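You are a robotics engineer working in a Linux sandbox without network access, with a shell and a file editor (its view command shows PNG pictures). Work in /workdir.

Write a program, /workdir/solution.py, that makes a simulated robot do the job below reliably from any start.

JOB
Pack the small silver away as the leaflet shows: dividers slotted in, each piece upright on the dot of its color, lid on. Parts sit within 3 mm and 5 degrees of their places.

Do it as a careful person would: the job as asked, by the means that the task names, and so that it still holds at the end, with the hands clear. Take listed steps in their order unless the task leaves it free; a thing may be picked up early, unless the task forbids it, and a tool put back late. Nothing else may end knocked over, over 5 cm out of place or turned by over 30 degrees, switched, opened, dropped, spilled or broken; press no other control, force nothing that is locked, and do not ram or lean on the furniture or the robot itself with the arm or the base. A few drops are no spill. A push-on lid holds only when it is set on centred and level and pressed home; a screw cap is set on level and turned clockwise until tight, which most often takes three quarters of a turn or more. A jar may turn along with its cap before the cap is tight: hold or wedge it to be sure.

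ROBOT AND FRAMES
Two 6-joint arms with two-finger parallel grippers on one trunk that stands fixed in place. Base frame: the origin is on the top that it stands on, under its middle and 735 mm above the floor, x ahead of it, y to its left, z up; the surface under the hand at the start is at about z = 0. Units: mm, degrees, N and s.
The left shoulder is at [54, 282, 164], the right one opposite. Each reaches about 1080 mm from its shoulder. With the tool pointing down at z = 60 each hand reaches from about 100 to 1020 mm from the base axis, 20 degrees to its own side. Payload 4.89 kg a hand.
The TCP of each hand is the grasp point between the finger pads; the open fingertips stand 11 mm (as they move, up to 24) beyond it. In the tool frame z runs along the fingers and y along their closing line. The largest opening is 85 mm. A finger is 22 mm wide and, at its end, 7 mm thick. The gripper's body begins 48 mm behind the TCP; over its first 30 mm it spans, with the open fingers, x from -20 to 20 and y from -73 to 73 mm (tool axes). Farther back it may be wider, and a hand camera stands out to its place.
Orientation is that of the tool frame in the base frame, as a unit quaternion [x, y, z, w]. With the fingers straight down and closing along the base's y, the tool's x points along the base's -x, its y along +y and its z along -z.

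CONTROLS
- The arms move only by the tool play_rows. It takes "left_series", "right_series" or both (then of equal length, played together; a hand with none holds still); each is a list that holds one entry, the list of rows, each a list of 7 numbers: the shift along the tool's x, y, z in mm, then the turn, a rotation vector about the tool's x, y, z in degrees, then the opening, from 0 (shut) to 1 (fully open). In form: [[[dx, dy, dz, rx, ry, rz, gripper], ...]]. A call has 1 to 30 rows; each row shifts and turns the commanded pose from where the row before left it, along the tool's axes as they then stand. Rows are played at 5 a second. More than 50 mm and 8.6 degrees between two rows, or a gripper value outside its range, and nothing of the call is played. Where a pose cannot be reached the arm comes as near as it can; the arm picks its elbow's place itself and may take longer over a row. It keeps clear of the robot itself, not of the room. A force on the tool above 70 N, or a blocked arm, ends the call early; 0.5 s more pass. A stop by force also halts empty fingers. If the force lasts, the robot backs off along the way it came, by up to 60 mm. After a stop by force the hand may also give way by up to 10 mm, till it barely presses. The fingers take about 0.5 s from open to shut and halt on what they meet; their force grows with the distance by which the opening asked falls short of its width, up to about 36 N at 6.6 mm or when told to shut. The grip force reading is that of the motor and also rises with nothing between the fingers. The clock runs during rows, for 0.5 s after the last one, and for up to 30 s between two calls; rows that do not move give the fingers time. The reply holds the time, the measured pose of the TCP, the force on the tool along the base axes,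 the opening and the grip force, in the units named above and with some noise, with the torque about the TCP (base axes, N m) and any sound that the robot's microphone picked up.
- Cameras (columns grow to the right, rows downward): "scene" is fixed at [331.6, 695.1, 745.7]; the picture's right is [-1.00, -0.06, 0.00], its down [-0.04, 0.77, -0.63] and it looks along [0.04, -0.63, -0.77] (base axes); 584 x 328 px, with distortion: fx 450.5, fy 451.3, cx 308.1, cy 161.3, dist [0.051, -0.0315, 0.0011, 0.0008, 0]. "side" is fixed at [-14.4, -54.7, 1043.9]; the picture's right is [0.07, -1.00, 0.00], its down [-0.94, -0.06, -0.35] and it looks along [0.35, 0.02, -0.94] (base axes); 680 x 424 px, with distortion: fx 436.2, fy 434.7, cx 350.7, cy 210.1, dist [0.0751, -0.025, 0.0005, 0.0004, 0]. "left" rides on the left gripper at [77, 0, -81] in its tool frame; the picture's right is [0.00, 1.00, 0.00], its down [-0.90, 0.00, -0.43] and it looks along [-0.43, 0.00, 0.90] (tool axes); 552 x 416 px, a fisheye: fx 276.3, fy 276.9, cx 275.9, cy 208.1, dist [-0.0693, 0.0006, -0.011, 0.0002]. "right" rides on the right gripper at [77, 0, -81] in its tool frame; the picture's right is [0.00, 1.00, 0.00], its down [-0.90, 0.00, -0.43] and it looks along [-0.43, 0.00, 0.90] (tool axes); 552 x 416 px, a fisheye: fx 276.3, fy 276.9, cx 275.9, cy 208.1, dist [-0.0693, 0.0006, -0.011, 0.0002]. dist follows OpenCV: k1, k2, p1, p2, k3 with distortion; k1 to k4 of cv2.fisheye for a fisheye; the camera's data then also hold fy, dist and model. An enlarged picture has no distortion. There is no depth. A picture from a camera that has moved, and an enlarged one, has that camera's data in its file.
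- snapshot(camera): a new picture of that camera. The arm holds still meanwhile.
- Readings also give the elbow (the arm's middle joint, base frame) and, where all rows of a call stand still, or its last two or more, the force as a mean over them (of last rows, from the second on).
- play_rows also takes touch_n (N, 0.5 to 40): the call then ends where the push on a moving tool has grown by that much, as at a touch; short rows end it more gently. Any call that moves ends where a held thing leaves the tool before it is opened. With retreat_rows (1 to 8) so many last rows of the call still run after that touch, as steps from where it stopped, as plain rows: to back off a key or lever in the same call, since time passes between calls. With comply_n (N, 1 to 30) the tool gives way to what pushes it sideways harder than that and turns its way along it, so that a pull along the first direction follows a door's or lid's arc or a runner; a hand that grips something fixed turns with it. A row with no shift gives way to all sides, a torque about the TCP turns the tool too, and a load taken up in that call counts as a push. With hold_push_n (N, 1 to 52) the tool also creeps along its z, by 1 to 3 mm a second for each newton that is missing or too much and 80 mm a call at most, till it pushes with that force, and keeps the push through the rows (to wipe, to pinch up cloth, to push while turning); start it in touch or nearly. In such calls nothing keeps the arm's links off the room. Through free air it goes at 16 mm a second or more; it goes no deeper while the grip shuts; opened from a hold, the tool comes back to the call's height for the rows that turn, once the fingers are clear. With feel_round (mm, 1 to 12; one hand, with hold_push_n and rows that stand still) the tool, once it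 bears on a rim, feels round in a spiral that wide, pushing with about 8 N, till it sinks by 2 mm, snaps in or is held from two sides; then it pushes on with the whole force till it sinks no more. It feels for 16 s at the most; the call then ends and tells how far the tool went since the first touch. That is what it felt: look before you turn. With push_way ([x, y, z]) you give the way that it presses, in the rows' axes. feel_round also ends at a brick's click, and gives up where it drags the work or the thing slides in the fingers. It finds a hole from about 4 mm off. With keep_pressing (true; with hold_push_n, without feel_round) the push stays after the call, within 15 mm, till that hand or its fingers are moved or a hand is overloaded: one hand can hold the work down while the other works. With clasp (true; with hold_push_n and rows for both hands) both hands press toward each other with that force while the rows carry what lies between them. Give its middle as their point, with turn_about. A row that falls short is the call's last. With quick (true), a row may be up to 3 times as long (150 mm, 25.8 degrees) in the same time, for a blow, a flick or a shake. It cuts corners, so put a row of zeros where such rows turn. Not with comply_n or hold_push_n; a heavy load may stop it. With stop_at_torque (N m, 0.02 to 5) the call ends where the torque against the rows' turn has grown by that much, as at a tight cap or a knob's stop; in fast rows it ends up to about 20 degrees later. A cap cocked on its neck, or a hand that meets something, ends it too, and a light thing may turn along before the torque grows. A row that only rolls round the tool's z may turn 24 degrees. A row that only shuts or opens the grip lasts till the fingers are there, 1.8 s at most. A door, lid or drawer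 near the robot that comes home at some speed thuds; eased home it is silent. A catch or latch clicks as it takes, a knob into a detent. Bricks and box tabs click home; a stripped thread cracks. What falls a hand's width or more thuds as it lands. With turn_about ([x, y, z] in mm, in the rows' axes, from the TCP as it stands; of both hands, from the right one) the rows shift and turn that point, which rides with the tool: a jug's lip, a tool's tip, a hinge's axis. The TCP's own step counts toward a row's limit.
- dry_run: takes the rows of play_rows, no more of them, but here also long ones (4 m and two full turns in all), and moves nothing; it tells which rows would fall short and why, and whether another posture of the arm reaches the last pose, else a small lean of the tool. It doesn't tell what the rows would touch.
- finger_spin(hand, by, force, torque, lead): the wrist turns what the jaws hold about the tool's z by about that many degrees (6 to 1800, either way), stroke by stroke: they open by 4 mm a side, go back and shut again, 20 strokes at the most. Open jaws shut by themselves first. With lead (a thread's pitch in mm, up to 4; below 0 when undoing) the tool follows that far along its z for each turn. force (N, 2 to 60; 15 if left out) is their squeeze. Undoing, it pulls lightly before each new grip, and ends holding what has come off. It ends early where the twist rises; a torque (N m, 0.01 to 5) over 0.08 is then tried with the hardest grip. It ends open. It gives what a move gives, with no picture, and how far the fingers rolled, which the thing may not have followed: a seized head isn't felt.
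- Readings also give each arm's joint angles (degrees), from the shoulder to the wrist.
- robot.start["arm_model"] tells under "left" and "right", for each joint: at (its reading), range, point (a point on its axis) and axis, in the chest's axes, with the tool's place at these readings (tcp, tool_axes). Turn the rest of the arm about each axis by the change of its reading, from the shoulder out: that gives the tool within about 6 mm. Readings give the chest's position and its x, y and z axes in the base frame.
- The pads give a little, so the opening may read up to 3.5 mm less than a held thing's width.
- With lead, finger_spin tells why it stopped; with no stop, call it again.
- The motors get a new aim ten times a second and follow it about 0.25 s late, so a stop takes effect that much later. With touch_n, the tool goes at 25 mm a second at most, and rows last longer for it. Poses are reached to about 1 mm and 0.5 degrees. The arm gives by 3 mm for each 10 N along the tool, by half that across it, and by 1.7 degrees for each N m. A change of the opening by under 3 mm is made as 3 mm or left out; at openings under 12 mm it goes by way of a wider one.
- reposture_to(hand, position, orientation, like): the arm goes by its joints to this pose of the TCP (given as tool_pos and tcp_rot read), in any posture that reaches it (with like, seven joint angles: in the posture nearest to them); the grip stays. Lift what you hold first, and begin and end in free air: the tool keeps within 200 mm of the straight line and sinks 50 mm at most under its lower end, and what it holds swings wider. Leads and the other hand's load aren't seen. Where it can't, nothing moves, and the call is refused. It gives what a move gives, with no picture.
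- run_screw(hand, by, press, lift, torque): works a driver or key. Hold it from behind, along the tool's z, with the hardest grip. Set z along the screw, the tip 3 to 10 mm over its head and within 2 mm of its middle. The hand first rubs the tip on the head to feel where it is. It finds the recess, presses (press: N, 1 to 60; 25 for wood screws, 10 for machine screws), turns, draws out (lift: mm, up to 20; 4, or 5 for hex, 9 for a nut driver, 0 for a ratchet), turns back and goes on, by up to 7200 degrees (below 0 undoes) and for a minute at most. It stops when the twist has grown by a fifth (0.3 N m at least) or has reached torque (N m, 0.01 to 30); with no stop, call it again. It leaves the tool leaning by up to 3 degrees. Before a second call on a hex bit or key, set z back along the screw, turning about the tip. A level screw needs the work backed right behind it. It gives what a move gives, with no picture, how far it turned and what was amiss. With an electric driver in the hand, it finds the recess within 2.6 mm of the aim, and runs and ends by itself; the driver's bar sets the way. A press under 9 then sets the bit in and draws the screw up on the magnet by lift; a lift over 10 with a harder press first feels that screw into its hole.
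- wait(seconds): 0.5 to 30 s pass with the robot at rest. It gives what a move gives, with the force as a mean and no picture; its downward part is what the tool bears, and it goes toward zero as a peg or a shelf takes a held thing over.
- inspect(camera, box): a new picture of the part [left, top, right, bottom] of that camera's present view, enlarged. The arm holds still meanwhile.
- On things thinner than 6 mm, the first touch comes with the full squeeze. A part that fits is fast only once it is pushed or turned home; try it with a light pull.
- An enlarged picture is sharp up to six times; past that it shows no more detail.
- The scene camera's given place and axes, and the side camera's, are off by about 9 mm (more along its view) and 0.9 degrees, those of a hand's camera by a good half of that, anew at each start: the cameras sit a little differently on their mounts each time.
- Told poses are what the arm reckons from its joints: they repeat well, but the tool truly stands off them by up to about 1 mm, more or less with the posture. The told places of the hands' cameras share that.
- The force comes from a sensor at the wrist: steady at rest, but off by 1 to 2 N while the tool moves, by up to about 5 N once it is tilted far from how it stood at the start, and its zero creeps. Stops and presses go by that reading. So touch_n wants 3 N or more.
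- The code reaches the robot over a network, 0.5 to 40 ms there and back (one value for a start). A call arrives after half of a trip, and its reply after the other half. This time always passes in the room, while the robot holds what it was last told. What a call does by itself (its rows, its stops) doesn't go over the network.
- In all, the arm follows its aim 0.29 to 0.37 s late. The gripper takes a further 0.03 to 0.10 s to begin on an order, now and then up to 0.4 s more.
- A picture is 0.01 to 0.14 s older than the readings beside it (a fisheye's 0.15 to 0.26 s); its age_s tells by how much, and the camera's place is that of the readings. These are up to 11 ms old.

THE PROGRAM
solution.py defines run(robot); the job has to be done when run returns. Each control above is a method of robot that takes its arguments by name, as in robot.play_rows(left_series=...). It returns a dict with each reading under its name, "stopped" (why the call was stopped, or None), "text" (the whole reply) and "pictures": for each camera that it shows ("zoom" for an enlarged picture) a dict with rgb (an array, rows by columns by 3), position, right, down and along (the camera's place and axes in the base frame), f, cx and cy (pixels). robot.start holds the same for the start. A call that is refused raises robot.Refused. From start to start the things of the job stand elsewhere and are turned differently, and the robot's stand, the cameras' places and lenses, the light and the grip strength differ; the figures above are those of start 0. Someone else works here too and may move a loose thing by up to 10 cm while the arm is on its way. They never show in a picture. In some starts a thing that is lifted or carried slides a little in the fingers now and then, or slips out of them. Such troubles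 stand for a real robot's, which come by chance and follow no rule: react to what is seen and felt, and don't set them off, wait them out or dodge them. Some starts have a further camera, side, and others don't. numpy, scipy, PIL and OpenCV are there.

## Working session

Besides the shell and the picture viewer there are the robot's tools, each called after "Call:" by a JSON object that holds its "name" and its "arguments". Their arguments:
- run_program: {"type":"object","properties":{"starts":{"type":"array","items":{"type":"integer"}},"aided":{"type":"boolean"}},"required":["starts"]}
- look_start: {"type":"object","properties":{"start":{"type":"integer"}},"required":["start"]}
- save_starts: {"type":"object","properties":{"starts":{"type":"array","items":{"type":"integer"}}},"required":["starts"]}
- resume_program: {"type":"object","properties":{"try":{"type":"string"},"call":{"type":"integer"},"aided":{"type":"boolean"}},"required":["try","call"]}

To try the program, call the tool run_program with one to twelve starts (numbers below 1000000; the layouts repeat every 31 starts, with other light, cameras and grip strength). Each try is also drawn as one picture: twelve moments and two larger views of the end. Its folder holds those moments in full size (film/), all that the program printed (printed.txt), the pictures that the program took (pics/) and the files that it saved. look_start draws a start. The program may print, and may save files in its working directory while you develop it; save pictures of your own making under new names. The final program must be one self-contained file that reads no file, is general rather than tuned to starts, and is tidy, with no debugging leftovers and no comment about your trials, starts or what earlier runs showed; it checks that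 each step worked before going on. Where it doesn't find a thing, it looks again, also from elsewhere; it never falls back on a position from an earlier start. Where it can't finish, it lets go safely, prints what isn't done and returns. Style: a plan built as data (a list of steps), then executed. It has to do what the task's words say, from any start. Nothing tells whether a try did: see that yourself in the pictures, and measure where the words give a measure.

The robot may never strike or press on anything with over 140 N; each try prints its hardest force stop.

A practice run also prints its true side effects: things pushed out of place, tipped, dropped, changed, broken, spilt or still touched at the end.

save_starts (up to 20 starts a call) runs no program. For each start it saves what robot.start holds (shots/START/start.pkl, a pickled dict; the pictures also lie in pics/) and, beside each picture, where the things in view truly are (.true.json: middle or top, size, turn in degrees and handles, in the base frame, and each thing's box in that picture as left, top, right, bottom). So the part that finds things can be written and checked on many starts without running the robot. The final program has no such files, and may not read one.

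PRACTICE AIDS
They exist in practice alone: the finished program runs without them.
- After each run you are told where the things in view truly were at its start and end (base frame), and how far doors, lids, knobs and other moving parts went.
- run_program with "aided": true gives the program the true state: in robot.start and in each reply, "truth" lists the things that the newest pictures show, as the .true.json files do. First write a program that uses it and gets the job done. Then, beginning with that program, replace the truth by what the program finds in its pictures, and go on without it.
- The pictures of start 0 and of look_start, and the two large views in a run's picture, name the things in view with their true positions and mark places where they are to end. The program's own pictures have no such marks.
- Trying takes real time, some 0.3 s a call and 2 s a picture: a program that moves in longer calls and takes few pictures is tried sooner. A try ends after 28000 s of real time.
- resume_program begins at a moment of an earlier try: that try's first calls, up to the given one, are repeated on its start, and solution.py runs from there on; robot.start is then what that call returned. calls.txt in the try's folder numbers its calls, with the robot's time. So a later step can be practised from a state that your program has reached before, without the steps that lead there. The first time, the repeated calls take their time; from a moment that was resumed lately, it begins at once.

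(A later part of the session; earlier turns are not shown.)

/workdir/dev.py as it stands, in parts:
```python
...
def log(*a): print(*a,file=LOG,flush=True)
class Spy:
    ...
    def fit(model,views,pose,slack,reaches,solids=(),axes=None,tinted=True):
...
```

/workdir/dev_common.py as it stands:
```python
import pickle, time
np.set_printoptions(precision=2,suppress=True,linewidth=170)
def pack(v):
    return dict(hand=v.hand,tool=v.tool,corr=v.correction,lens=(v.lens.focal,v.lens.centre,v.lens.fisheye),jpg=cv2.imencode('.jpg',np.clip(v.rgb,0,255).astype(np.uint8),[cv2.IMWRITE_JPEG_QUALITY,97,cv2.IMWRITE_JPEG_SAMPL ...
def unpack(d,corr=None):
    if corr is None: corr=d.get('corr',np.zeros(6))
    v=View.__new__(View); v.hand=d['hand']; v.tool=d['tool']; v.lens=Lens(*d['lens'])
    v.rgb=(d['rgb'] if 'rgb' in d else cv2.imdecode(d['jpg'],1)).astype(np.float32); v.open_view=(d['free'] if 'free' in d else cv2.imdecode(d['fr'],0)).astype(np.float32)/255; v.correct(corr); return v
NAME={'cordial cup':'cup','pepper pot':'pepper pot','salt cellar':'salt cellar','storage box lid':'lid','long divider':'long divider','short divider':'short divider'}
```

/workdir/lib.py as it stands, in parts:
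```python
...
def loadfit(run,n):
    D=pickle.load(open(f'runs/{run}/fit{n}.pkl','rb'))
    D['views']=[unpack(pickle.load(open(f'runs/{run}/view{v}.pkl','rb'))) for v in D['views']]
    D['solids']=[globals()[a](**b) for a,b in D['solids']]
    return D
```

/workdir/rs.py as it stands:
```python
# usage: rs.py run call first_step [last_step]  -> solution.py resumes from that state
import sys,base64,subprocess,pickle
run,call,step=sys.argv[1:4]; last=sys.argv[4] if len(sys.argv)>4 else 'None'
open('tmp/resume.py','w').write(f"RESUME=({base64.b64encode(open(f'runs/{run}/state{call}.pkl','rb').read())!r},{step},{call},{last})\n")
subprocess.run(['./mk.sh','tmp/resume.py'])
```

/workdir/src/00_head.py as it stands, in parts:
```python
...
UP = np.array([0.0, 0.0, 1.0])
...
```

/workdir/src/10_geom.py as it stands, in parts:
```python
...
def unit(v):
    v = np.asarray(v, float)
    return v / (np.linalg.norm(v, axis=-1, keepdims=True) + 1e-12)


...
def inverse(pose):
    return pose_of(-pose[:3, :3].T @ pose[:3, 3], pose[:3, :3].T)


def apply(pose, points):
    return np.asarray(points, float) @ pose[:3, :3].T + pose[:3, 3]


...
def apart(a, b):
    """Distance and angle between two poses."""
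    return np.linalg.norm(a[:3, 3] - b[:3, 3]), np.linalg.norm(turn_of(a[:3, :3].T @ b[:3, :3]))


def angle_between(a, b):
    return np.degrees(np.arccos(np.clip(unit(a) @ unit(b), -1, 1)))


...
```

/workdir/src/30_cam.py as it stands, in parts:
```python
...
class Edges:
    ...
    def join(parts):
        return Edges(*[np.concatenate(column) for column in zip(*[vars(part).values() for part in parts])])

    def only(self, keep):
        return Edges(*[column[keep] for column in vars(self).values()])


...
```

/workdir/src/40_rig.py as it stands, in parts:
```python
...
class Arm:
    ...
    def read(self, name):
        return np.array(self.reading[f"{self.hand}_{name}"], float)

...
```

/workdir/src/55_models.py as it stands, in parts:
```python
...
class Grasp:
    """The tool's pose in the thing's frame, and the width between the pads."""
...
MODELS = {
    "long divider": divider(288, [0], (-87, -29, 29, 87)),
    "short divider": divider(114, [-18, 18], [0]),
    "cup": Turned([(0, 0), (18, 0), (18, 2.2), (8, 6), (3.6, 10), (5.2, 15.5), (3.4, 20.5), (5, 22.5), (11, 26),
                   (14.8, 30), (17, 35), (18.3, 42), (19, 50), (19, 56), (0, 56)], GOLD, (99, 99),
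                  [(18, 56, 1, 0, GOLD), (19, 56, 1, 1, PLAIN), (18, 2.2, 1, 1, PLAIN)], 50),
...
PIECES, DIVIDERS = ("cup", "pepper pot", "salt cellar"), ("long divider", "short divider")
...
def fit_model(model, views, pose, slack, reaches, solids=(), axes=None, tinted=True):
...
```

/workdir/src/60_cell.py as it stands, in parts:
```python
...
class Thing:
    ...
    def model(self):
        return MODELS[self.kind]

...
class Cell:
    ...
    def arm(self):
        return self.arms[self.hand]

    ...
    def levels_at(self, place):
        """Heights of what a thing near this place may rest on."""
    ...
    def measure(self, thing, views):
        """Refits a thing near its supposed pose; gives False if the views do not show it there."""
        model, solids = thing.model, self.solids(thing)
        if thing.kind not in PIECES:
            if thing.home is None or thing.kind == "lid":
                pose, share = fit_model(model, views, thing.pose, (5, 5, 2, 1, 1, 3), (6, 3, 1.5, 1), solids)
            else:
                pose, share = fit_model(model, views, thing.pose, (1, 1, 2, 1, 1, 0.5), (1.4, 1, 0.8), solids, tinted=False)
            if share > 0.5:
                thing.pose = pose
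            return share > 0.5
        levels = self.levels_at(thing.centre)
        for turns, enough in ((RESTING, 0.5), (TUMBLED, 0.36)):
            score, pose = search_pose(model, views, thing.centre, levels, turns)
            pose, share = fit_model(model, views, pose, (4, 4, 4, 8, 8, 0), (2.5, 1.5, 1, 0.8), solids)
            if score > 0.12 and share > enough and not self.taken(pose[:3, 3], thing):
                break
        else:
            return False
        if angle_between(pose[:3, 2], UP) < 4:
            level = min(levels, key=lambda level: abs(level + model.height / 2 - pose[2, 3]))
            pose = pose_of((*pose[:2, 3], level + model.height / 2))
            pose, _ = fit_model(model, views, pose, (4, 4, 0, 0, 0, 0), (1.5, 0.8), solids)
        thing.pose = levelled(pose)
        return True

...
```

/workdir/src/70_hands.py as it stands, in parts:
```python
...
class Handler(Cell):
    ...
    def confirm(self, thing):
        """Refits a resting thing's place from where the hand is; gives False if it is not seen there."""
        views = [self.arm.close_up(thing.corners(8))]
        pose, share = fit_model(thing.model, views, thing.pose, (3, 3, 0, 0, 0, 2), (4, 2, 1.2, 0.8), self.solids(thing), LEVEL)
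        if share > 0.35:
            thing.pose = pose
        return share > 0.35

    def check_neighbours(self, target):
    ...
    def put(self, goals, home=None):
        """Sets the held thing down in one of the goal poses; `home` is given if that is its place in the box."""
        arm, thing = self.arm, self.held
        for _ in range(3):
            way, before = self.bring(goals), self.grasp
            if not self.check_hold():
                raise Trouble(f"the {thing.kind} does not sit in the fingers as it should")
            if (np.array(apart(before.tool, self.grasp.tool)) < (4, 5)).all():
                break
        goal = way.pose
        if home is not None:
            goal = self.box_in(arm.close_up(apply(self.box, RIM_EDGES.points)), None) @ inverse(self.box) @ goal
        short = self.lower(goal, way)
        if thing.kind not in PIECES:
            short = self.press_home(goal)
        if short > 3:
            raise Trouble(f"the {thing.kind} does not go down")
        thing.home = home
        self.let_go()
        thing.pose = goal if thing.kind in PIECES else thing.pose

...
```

View /workdir/tmp/a.png

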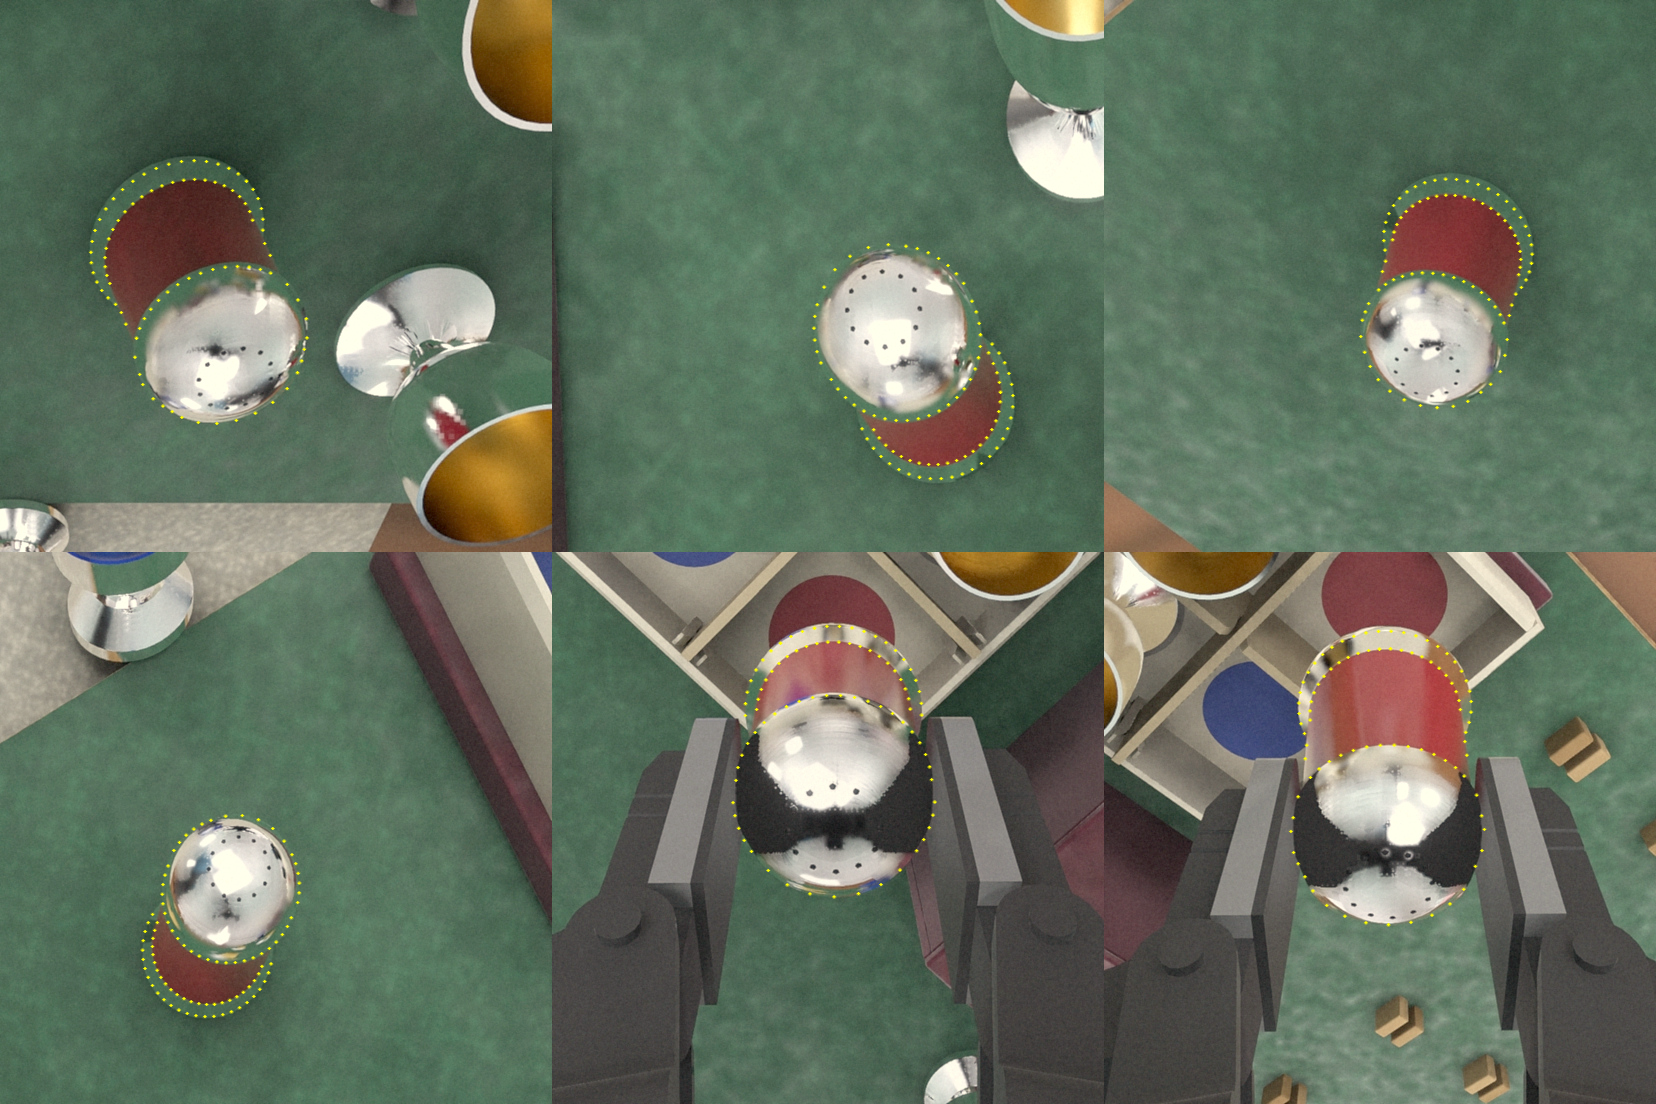

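```bash
cd /workdir && cat > e10.py <<'E'
from lib import *
import re
run='016_start3'
L=open(f'runs/{run}/log.txt').read()
m=MODELS['pepper pot']; E=m.edges
for n in [int(a) for a in re.findall(r'fit(\d+) c\d+ \w+ pepper',L)][:22]:
    D=loadfit(run,n); t=D['truth']; out=[]
    for cut in (99,17):
        m.edges=lambda eye: (lambda e:e.only(e.points[:,2]<cut))(E(eye))
        p,sh=fit_model(m,D['views'],D['pose'],D['slack'],(2.5,1.5,1,0.8),D['solids'],D['axes'])
        out.append(f'sh {sh:.2f} {np.round(p[:3,3]-t["centre"],1)} tilt {angle_between(p[:3,2],UP):.1f}')
    print(n,D['who'],' | '.join(out))
E
python3 e10.py
python3 - <<'E'
s=open('/workdir/src/60_cell.py').read()
a=s.index('''        if thing.kind not in PIECES:
            if thing.home is None or'''); b=s.index("        levels = self.levels_at(thing.centre)\n        for turns")
s=s[:a]+'''        if thing.kind in DIVIDERS and thing.home is not None:
            seat = self.box @ thing.home
            pose, share = fit_model(model, views, seat, (0, 0.3, 1, 0, 0.5, 0), (1.4, 1, 0.8), solids, tinted=False)
            ends = apply(pose, [(side * model.size[0] / 2, 0, 0) for side in (-1, 1)])
            thing.pose = seat if ends[:, 2].max() - seat[2, 3] < 3 else pose
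            return share > 0.35
        if thing.kind not in PIECES:
            pose, share = fit_model(model, views, thing.pose, (5, 5, 2, 1, 1, 3), (6, 3, 1.5, 1), solids)
            if share > 0.5:
                thing.pose = pose
            return share > 0.5
'''+s[b:]
open('/workdir/src/60_cell.py','w').write(s)
s=open('/workdir/src/70_hands.py').read()
s=s.replace('''        if share > 0.35:
            thing.pose, self.grasp = pose, Grasp(inverse(pose) @ arm.pose, self.grasp.width)
        return share > 0.35
''','''        shift, ray = pose[:3, 3] - thing.centre, unit(views[0].eye - thing.centre)
        slid = np.linalg.norm(np.cross(shift, ray)) > 1.1 or abs(shift @ ray) > 4 or apart(pose, thing.pose)[1] > 4
        if share > 0.35 and slid:
            thing.pose, self.grasp = pose, Grasp(inverse(pose) @ arm.pose, self.grasp.width)
        return share > 0.35
''')
s=s.replace("        if home is not None:\n            goal = self.box_in","        if home is not None and thing.kind in DIVIDERS:\n            goal = self.box_in")
open('/workdir/src/70_hands.py','w').write(s)
E
python3 rs.py 016_start3 930 16
```

```text
1 measure sh 0.68 [-0.  -0.  -1.6] tilt 0.7 | sh 0.77 [-0.  -0.  -1.4] tilt 0.5
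2 measure sh 0.55 [-0.2 -0.   0. ] tilt 0.0 | sh 0.63 [-0.2 -0.   0. ] tilt 0.0
83 measure sh 0.65 [ 0.6  0.1 -1.2] tilt 0.1 | sh 0.75 [ 0.6  0.1 -1.1] tilt 0.2
84 measure sh 0.51 [0.5 0.2 0. ] tilt 0.0 | sh 0.61 [0.5 0.2 0. ] tilt 0.0
85 confirm sh 0.93 [-0.   0.5  0. ] tilt 0.0 | sh 0.95 [0.  0.5 0. ] tilt 0.0
86 confirm sh 0.91 [0.  0.6 0. ] tilt 0.0 | sh 0.97 [-0.   0.6  0. ] tilt 0.0
87 check_hold sh 0.91 [ 0.4 -0.1 -1.6] tilt 0.3 | sh 0.91 [-0.2  0.6  1.9] tilt 0.6
88 measure sh 0.77 [ 0.8 -0.5 -0.3] tilt 0.7 | sh 0.84 [ 1.  -0.5 -0.6] tilt 0.3
89 measure sh 0.73 [ 0.9 -0.5  0. ] tilt 0.0 | sh 0.75 [ 1.  -0.4  0. ] tilt 0.0
90 measure sh 0.67 [ 0.3 -0.2 -1.2] tilt 0.2 | sh 0.81 [ 0.3 -0.2 -1.1] tilt 0.1
91 measure sh 0.57 [ 0.2 -0.2  0. ] tilt 0.0 | sh 0.69 [ 0.2 -0.2  0. ] tilt 0.0
92 confirm sh 0.88 [0.1 0.3 0. ] tilt 0.0 | sh 0.93 [0.1 0.4 0. ] tilt 0.0
93 confirm sh 0.72 [0.2 0.6 0. ] tilt 0.0 | sh 0.78 [0.3 0.6 0. ] tilt 0.0
94 check_hold sh 0.72 [-0.4 -0.1  0.4] tilt 1.0 | sh 0.80 [-0.5 -0.2  0.6] tilt 1.1
95 measure sh 0.72 [ 0.2 -0.1 -0.5] tilt 0.6 | sh 0.82 [ 0.2 -0.2 -1.1] tilt 0.1
96 measure sh 0.70 [ 0.2 -0.2  0. ] tilt 0.0 | sh 0.70 [ 0.2 -0.2  0. ] tilt 0.0
116 measure sh 0.75 [ 0.8 -0.1 -1. ] tilt 0.3 | sh 0.83 [ 0.8 -0.2 -1.3] tilt 0.4
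117 measure sh 0.71 [ 0.6 -0.3  0. ] tilt 0.0 | sh 0.70 [ 0.5 -0.3  0. ] tilt 0.0
131 measure sh 0.73 [ 0.4 -0.1 -0.4] tilt 0.3 | sh 0.83 [ 0.3 -0.2 -1.4] tilt 0.1
132 measure sh 0.72 [ 0.4 -0.   0. ] tilt 0.0 | sh 0.72 [ 0.4 -0.   0. ] tilt 0.0
142 measure sh 0.74 [ 0.8 -0.  -1. ] tilt 0.7 | sh 0.82 [ 0.7 -0.1 -1.6] tilt 0.3
143 measure sh 0.72 [ 0.6 -0.2  0. ] tilt 0.0 | sh 0.73 [ 0.6 -0.2  0. ] tilt 0.0
```

Call:
{"name": "resume_program", "arguments": {"try": "016_start3", "call": 930, "aided": true}}

```text
start 3: the program ran to its end; ended at 1328 s after 67 calls; force stops 0; side effects: none; picture: runs/017_start3/film.png
truly, at the start (base frame, mm): long divider middle [315.0, 257.0, 23.0], turned 0.0 degrees; short divider middle [240.0, 317.0, 23.0], turned 0.0 degrees; short divider middle [240.0, 377.0, 23.0], turned 0.0 degrees; short divider middle [390.0, 317.0, 23.0], turned 0.0 degrees; short divider middle [390.0, 377.0, 23.0], turned 0.0 degrees; salt cellar middle [135.0, -169.0, 27.0], turned 180.0 degrees; cordial cup middle [101.0, 71.0, 28.0], turned 50.0 degrees; cordial cup middle [374.0, -234.0, 36.0], turned 119.0 degrees; cordial cup middle [351.0, -158.0, 36.0], turned -90.0 degrees; pepper pot middle [237.0, -199.0, 36.0], turned -119.0 degrees; pepper pot middle [394.0, -310.0, 36.0], turned -86.0 degrees; cordial cup middle [213.0, -262.0, 36.0], turned -5.0 degrees; cordial cup middle [178.0, -336.0, 36.0], turned 33.0 degrees; cordial cup middle [302.0, -235.0, 36.0], turned -65.0 degrees; salt cellar middle [429.0, -158.0, 32.0], turned -90.0 degrees; storage box lid middle [403.0, 47.0, 52.0], turned -90.0 degrees
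truly, at the end (base frame, mm): long divider middle [236.0, 48.0, 35.0], turned -90.0 degrees; short divider middle [236.0, 19.0, 35.0], turned 0.0 degrees; short divider middle [236.0, 135.0, 35.0], turned 0.0 degrees; salt cellar middle [265.0, 163.0, 44.0], turned -135.0 degrees; cordial cup middle [206.0, 47.0, 48.0], turned -115.0 degrees; cordial cup middle [267.0, 48.0, 48.0], turned 149.0 degrees; cordial cup middle [206.0, -9.0, 48.0], turned -105.0 degrees; pepper pot middle [265.0, -68.0, 48.0], turned -163.0 degrees; pepper pot middle [206.0, 164.0, 48.0], turned -10.0 degrees; cordial cup middle [206.0, 106.0, 48.0], turned 85.0 degrees; cordial cup middle [265.0, 105.0, 48.0], turned 33.0 degrees; cordial cup middle [266.0, -11.0, 48.0], turned -65.0 degrees; salt cellar middle [206.0, -68.0, 44.0], turned -45.0 degrees; storage box lid middle [235.0, 48.0, 63.0], turned -90.0 degrees; silver box leaflet middle [590.0, 47.0, 133.0], turned -90.0 degrees
The box is packed and its lid is on.
```

```bash
cd /workdir && L=runs/017_start3/log.txt; awk '/== pack lid/,0' $L | cut -c1-220; grep -c . $L; grep divider $L | cut -c1-140
```

```text
== pack lid 1 of 1 c950 29s
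 state950
  fit26 c956 measure lid sh=0.73 at=[402.9  47.2  40.3] moved=[-3.1 -4.8  0.3] 0.3deg tilt=0.3 yaw=-90.0 err=[-0.   0.2  0.3] ttilt=0 tyaw=-90.0
 next_move c956 0.1s lid [402.92  47.19  40.33] tilt 0 -> right cost 0.9/0.5 slant 0 legs 2 goals 1 [235.12  47.17  52.52]
  fit27 c960 confirm lid sh=0.52 at=[401.5  47.4  40.3] moved=[-1.5  0.2  0. ] 0.1deg tilt=0.3 yaw=-90.1 err=[-1.5  0.4  0.3] ttilt=0 tyaw=-90.0
  fit28 c970 confirm lid sh=0.45 at=[403.3  46.8  40.3] moved=[ 1.9 -0.6  0. ] 0.1deg tilt=0.3 yaw=-90.0 err=[ 0.4 -0.2  0.3] ttilt=0 tyaw=-90.0
 pick c972 10.5s opening 23.7 F [ 0.1  0.  -2.7]
  fit29 c976 check_hold lid sh=0.60 at=[235.5  48.7 125. ] moved=[0.1 0.  0.3] 0.3deg tilt=0.5 yaw=-90.1 err=[ 0.4 -0.4  1. ] ttilt=0 tyaw=-90.0
  fit30 c976 check_hold lid sh=0.29 at=[235.4  48.7 117.6] moved=[-0.   0.  -1.1] 1.3deg tilt=1.4 yaw=-90.1 err=[ 0.6 -0.3 -6.4] ttilt=0 tyaw=-90.0
  fit31 c976 check_hold lid sh=0.31 at=[235.5  48.6 115.4] moved=[ 0.1 -0.   2.6] 1.8deg tilt=1.9 yaw=-90.0 err=[ 0.8 -0.6 -8.6] ttilt=0 tyaw=-90.0
  fit32 c976 check_hold lid sh=0.27 at=[252.8  48.6 125.1] moved=[ 6.6  0.  -0.9] 9.8deg tilt=0.5 yaw=-90.1 err=[17.7 -0.5  1.1] ttilt=0 tyaw=-90.0
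  fit33 c976 check_hold lid sh=0.29 at=[250.9  48.6 125.1] moved=[ 4.7 -0.   5.1] 9.9deg tilt=0.5 yaw=-90.2 err=[15.9 -0.5  1.1] ttilt=0 tyaw=-90.0
  fit34 c976 check_hold lid sh=0.33 at=[245.   48.6 112.5] moved=[-1.1 -0.  -1.5] 4.1deg tilt=14.1 yaw=-90.1 err=[  7.1  -0.4 -11.8] ttilt=0 tyaw=-90.0
  fit35 c976 check_hold lid sh=0.18 at=[223.6  48.7 126.4] moved=[-1.  0.  1.] 2.2deg tilt=7.8 yaw=-90.0 err=[-9.8 -0.4  2.3] ttilt=0 tyaw=-90.0
  fit36 c976 check_hold lid sh=0.18 at=[223.3  48.7 119.3] moved=[-1.3  0.  -0.1] 1.3deg tilt=8.8 yaw=-90.0 err=[-9.9 -0.4 -4.8] ttilt=0 tyaw=-90.0
  fit37 c976 check_hold lid sh=0.20 at=[223.6  48.7 111.9] moved=[-0.9 -0.  -1.5] 1.1deg tilt=9.0 yaw=-90.0 err=[ -9.5  -0.3 -12.3] ttilt=0 tyaw=-90.0
  fit38 c976 check_hold lid sh=0.03 at=[285.7  48.5 130.1] moved=[27.1 -0.1  0.2] 20.1deg tilt=2.0 yaw=-89.0 err=[50.3 -0.6  6.1] ttilt=0 tyaw=-90.0
  fit39 c976 check_hold lid sh=0.03 at=[256.3  48.6 124.1] moved=[-2.3 -0.   0.1] 2.6deg tilt=19.4 yaw=-90.2 err=[17.3 -0.4 -0.6] ttilt=0 tyaw=-90.0
  fit40 c976 check_hold lid sh=0.05 at=[258.6  48.5 141. ] moved=[ 0.  -0.1 23.1] 29.2deg tilt=7.2 yaw=-90.2 err=[25.1 -0.6 16.9] ttilt=0 tyaw=-90.0
  fit41 c976 check_hold lid sh=0.15 at=[211.6  48.7 128.9] moved=[-0.3 -0.   0.2] 1.3deg tilt=20.9 yaw=-90.0 err=[-19.1  -0.5   4.1] ttilt=0 tyaw=-90.0
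  fit42 c976 check_hold lid sh=0.12 at=[209.4  48.7 127.5] moved=[-2.6 -0.   4.8] 1.4deg tilt=23.3 yaw=-90.0 err=[-20.9  -0.5   2.5] ttilt=0 tyaw=-90.0
  fit43 c976 check_hold lid sh=0.13 at=[213.2  48.7 114.7] moved=[ 1.2 -0.  -2. ] 2.0deg tilt=20.5 yaw=-90.1 err=[-17.6  -0.1 -10.1] ttilt=0 tyaw=-90.0
   call 986 {'touch_n': 5} pos [234.1, 47.6, 113.5] F [0.0, -0.4, -1.9] T [0.06, 0.01, 0.04] touch []
 lower c986 7.8s short -1.3 goal [235.12  47.17  52.52] -90.01
   call 987 {'hold_push_n': 28} pos [234.3, 48.0, 113.3] F [-4.1, -6.3, 24.5] T [-0.09, 0.05, 0.03]  []
 press_home c987 1.8s short -1.5
  fit44 c996 measure lid sh=0.84 at=[235.7  48.   51.6] moved=[-0.4  0.1  0.5] 0.2deg tilt=0.1 yaw=-90.1 err=[ 0.7 -0.   0.6] ttilt=0 tyaw=-90.0
== take the hands away c996 68s
 state996
!! The box is packed and its lid is on.
57
  fit1 c941 measure short divider sh=0.77 at=[235.1 -38.8  35.1] moved=[ 0.   1.  -0.4] 0.0deg tilt=0.0 yaw=-0.0 err=[-0.9  0.2  0.1] ttilt=
  fit2 c941 measure short divider sh=0.68 at=[235.1  19.2  35.1] moved=[ 0.   1.1 -0.4] 0.0deg tilt=0.0 yaw=-0.0 err=[-0.9  0.2  0.1] ttilt=
  fit11 c950 measure long divider sh=0.83 at=[236.3  47.2  34.7] moved=[ 1.1 -0.  -0.8] 0.0deg tilt=0.0 yaw=-90.0 err=[ 0.3 -0.8 -0.3] ttilt
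  fit12 c950 measure short divider sh=0.74 at=[235.1  77.1  35. ] moved=[ 0.   0.9 -0.5] 0.1deg tilt=0.1 yaw=-0.0 err=[-0.9  0.1  0. ] ttilt
  fit13 c950 measure short divider sh=0.77 at=[235.1 135.1  35. ] moved=[ 0.   1.  -0.5] 0.1deg tilt=0.1 yaw=-0.0 err=[-0.9  0.1  0. ] ttilt
```

View /workdir/runs/017_start3/film.png

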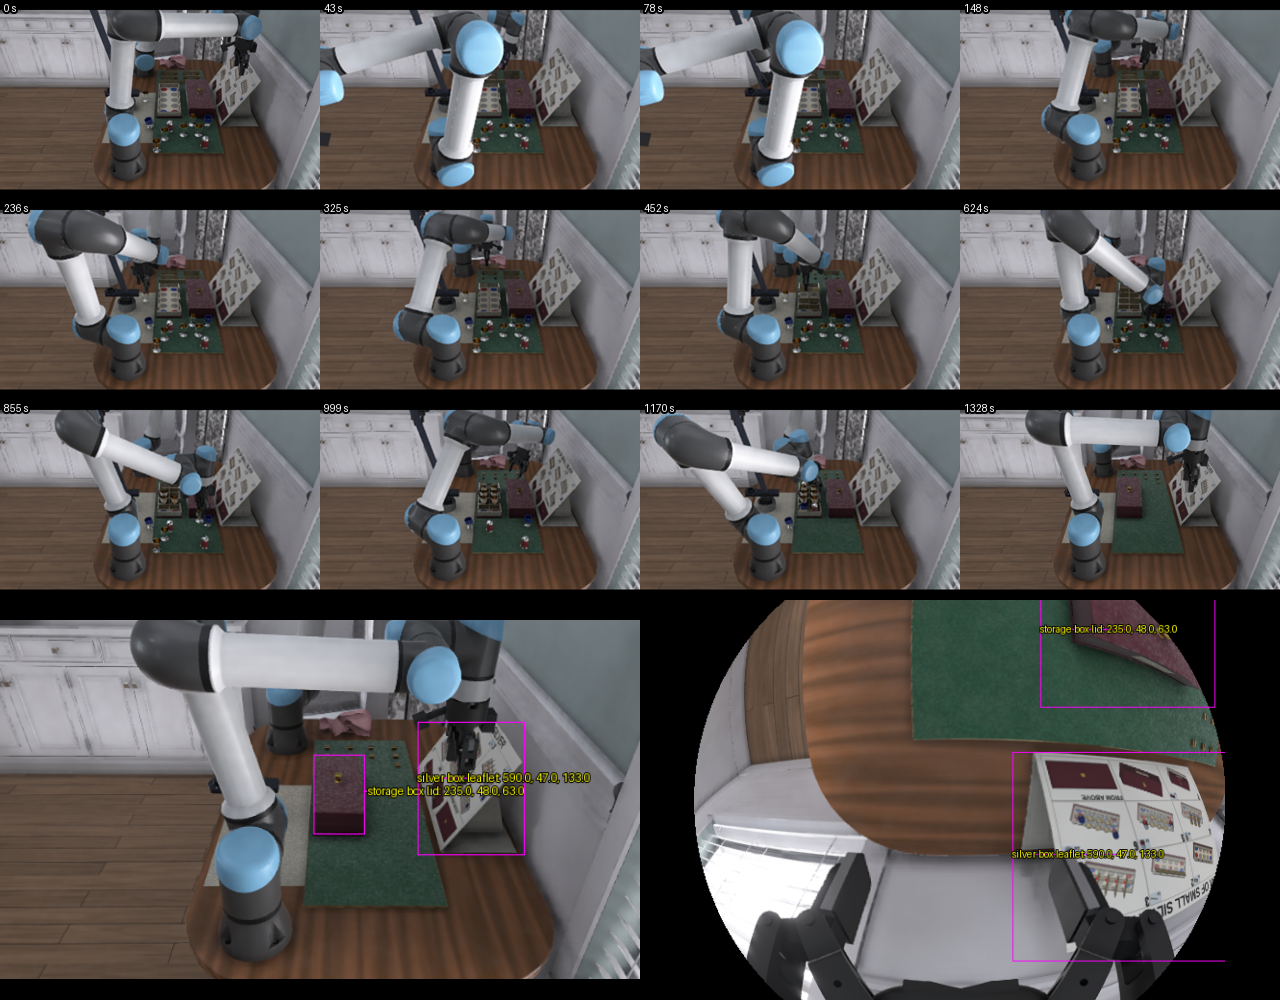

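```bash
cd /workdir && ls && cat mk.sh && wc -l src/*.py && cat src/00_head.py src/10_geom.py src/20_arm.py
```

```text
base.py
data
dev.py
dev_common.py
e1.py
e10.py
e2.py
e3.py
e4.py
e5.py
e6.py
e7.py
e8.py
e9.py
lib.py
log.txt
mk.sh
mo.py
mont.py
pics
rs.py
runs
shots
solution.py
src
start0
t1.py
t2.py
t3.py
t4.py
t5.py
t6.py
t7.py
t8.py
tmp
util.py
vf.py
#!/bin/bash
cat src/*.py dev_common.py dev.py "$@" > solution.py
   23 src/00_head.py
   91 src/10_geom.py
   67 src/20_arm.py
  133 src/25_shape.py
  222 src/30_cam.py
  182 src/40_rig.py
   85 src/50_box.py
  181 src/55_models.py
  180 src/57_find.py
  328 src/60_cell.py
  319 src/70_hands.py
  117 src/80_job.py
 1928 total
"""Packs the box of small silver: dividers, cups, pepper pots, salt cellars, lid.

Lengths are in mm and angles in degrees. A pose is a 4 x 4 matrix in the base frame.
"""
import functools
import itertools
from dataclasses import dataclass, field

import cv2
import numpy as np
from scipy import ndimage
from scipy.optimize import least_squares
from scipy.spatial.distance import cdist
from scipy.spatial.transform import Rotation

HANDS = ("left", "right")
UP = np.array([0.0, 0.0, 1.0])


class Trouble(Exception):
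    """A step did not work out; it may be tried again."""


# ---------------------------------------------------------------- geometry

def unit(v):
    v = np.asarray(v, float)
    return v / (np.linalg.norm(v, axis=-1, keepdims=True) + 1e-12)


def spin(vector):
    """Rotation matrix of a rotation vector."""
    return Rotation.from_rotvec(vector, degrees=True).as_matrix()


def turn_of(matrix):
    """Rotation vector of a rotation matrix."""
    return Rotation.from_matrix(matrix).as_rotvec(degrees=True)


def rot_x(angle):
    return spin([angle, 0, 0])


def rot_y(angle):
    return spin([0, angle, 0])


def rot_z(angle):
    return spin([0, 0, angle])


def pose_of(position=(0, 0, 0), axes=None):
    pose = np.eye(4)
    pose[:3, 3] = position
    if axes is not None:
        pose[:3, :3] = axes
    return pose


def inverse(pose):
    return pose_of(-pose[:3, :3].T @ pose[:3, 3], pose[:3, :3].T)


def apply(pose, points):
    return np.asarray(points, float) @ pose[:3, :3].T + pose[:3, 3]


def shifted(pose, shift):
    return pose_of(pose[:3, 3] + shift, pose[:3, :3])


def nudged(pose, step):
    """The pose after a shift and a turn (six numbers) along its own axes."""
    return pose @ pose_of(step[:3], spin(step[3:]))


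def between(a, b, share):
    turn = turn_of(a[:3, :3].T @ b[:3, :3])
    return pose_of(a[:3, 3] + share * (b[:3, 3] - a[:3, 3]), a[:3, :3] @ spin(share * turn))


def apart(a, b):
    """Distance and angle between two poses."""
    return np.linalg.norm(a[:3, 3] - b[:3, 3]), np.linalg.norm(turn_of(a[:3, :3].T @ b[:3, :3]))


def angle_between(a, b):
    return np.degrees(np.arccos(np.clip(unit(a) @ unit(b), -1, 1)))


def wrap(angle):
    return (angle + 180) % 360 - 180


def heading(angle):
    return np.array([np.cos(np.radians(angle)), np.sin(np.radians(angle)), 0.0])


def yaw_of(pose):
    return np.degrees(np.arctan2(pose[1, 0], pose[0, 0]))


def tipping(axis):
    """The shortest rotation that takes straight up to this axis."""
    pivot = np.cross(UP, axis)
    if np.linalg.norm(pivot) < 1e-9:
        pivot = np.array([1.0, 0.0, 0.0])
    return spin(unit(pivot) * angle_between(UP, axis))


DOWN = rot_y(180)


# ---------------------------------------------------------------- the arms

ARM_FOOT = {"left": np.array([60.0, 420.0, 0.0]), "right": np.array([60.0, -420.0, 0.0])}
MIRROR = {"left": np.array([1.0, -1.0, 1.0]), "right": np.ones(3)}
SHOULDER_Z, UPPER_ARM, FOREARM, WRIST_ASIDE, WRIST_LINK, TOOL_LENGTH = 164, 425, 392, 134, 100, 242
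JOINT_LOW = np.array([-170, -95, 2, -66, -170, -175]) + 2.0
JOINT_HIGH = np.array([170, 112, 164, 273, 170, 175]) - 2.0


def skeleton(hand, joints):
    """Points along the arm, its sideways axis and the tool's poses, for rows of joint angles."""
    q = np.radians(np.atleast_2d(joints)).T
    ahead = np.stack([np.cos(q[0]), np.sin(q[0]), 0 * q[0]], 1)
    aside = np.stack([-np.sin(q[0]), np.cos(q[0]), 0 * q[0]], 1)

    def mix(angle, a, b):
        return np.cos(angle)[:, None] * a + np.sin(angle)[:, None] * b

    pitch = q[1] + q[2] - q[3]
    link, below = mix(pitch, ahead, -UP), mix(pitch, -UP, -ahead)
    tool_z, across = mix(q[4], aside, below), mix(q[4], -below, aside)
    tool_x, tool_y = mix(q[5], -link, across), mix(q[5], across, link)
    shoulder = ARM_FOOT["right"] + SHOULDER_Z * UP + 0 * ahead
    elbow = shoulder + UPPER_ARM * mix(q[1], UP, ahead)
    wrist = elbow + FOREARM * mix(q[1] + q[2], UP, ahead)
    knuckle = wrist + WRIST_ASIDE * aside + WRIST_LINK * link
    m = MIRROR[hand]
    tool = np.tile(np.eye(4), (len(ahead), 1, 1))
    tool[:, :3] = np.stack([tool_x, tool_y * m[1], tool_z, knuckle + TOOL_LENGTH * tool_z], 2) * m[:, None]
    return shoulder * m, elbow * m, wrist * m, knuckle * m, aside * m, tool


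def tool_poses(hand, joints):
    return skeleton(hand, joints)[-1]


def solve_joints(hand, poses, posture):
    """Joint angles for tool poses, NaN where out of reach. The posture is (shoulder, wrist), each +1 or -1."""
    poses = np.reshape(poses, (-1, 4, 4))
    m = MIRROR[hand]
    tool_x, tool_z = poses[:, :3, 0] * m, poses[:, :3, 2] * m
    knuckle = poses[:, :3, 3] * m - TOOL_LENGTH * tool_z - ARM_FOOT["right"] - SHOULDER_Z * UP
    with np.errstate(invalid="ignore"):
        forward = posture[0] * np.sqrt(knuckle[:, 0] ** 2 + knuckle[:, 1] ** 2 - WRIST_ASIDE ** 2)
        q0 = np.arctan2(knuckle[:, 1], knuckle[:, 0]) - np.arctan2(WRIST_ASIDE, forward)
        ahead = np.stack([np.cos(q0), np.sin(q0), 0 * q0], 1)
        aside = np.cross(UP, ahead)
        q4 = posture[1] * np.arccos(np.clip((tool_z * aside).sum(1), -1, 1))
        pitch = np.arctan2(-posture[1] * (tool_z * ahead).sum(1), -posture[1] * tool_z[:, 2])
        link = np.cos(pitch)[:, None] * ahead - np.sin(pitch)[:, None] * UP
        q5 = np.arctan2((tool_x * np.cross(link, tool_z)).sum(1), -(tool_x * link).sum(1))
        out, up = forward - WRIST_LINK * np.cos(pitch), knuckle[:, 2] + WRIST_LINK * np.sin(pitch)
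        q2 = np.arccos((out ** 2 + up ** 2 - UPPER_ARM ** 2 - FOREARM ** 2) / (2 * UPPER_ARM * FOREARM))
        q1 = np.arctan2(out, up) - np.arctan2(FOREARM * np.sin(q2), UPPER_ARM + FOREARM * np.cos(q2))
    joints = np.degrees(np.stack([q0, q1, q2, q1 + q2 - pitch, q4, q5], 1))
    middle = (JOINT_LOW + JOINT_HIGH) / 2
    joints = middle + wrap(joints - middle)
    joints[~((joints >= JOINT_LOW) & (joints <= JOINT_HIGH)).all(1)] = np.nan
    return joints


def posture_of(joints):
    q = np.radians(joints)
    forward = UPPER_ARM * np.sin(q[1]) + FOREARM * np.sin(q[1] + q[2]) + WRIST_LINK * np.cos(q[1] + q[2] - q[3])
    return (1 if forward >= 0 else -1), (1 if q[4] >= 0 else -1)
```

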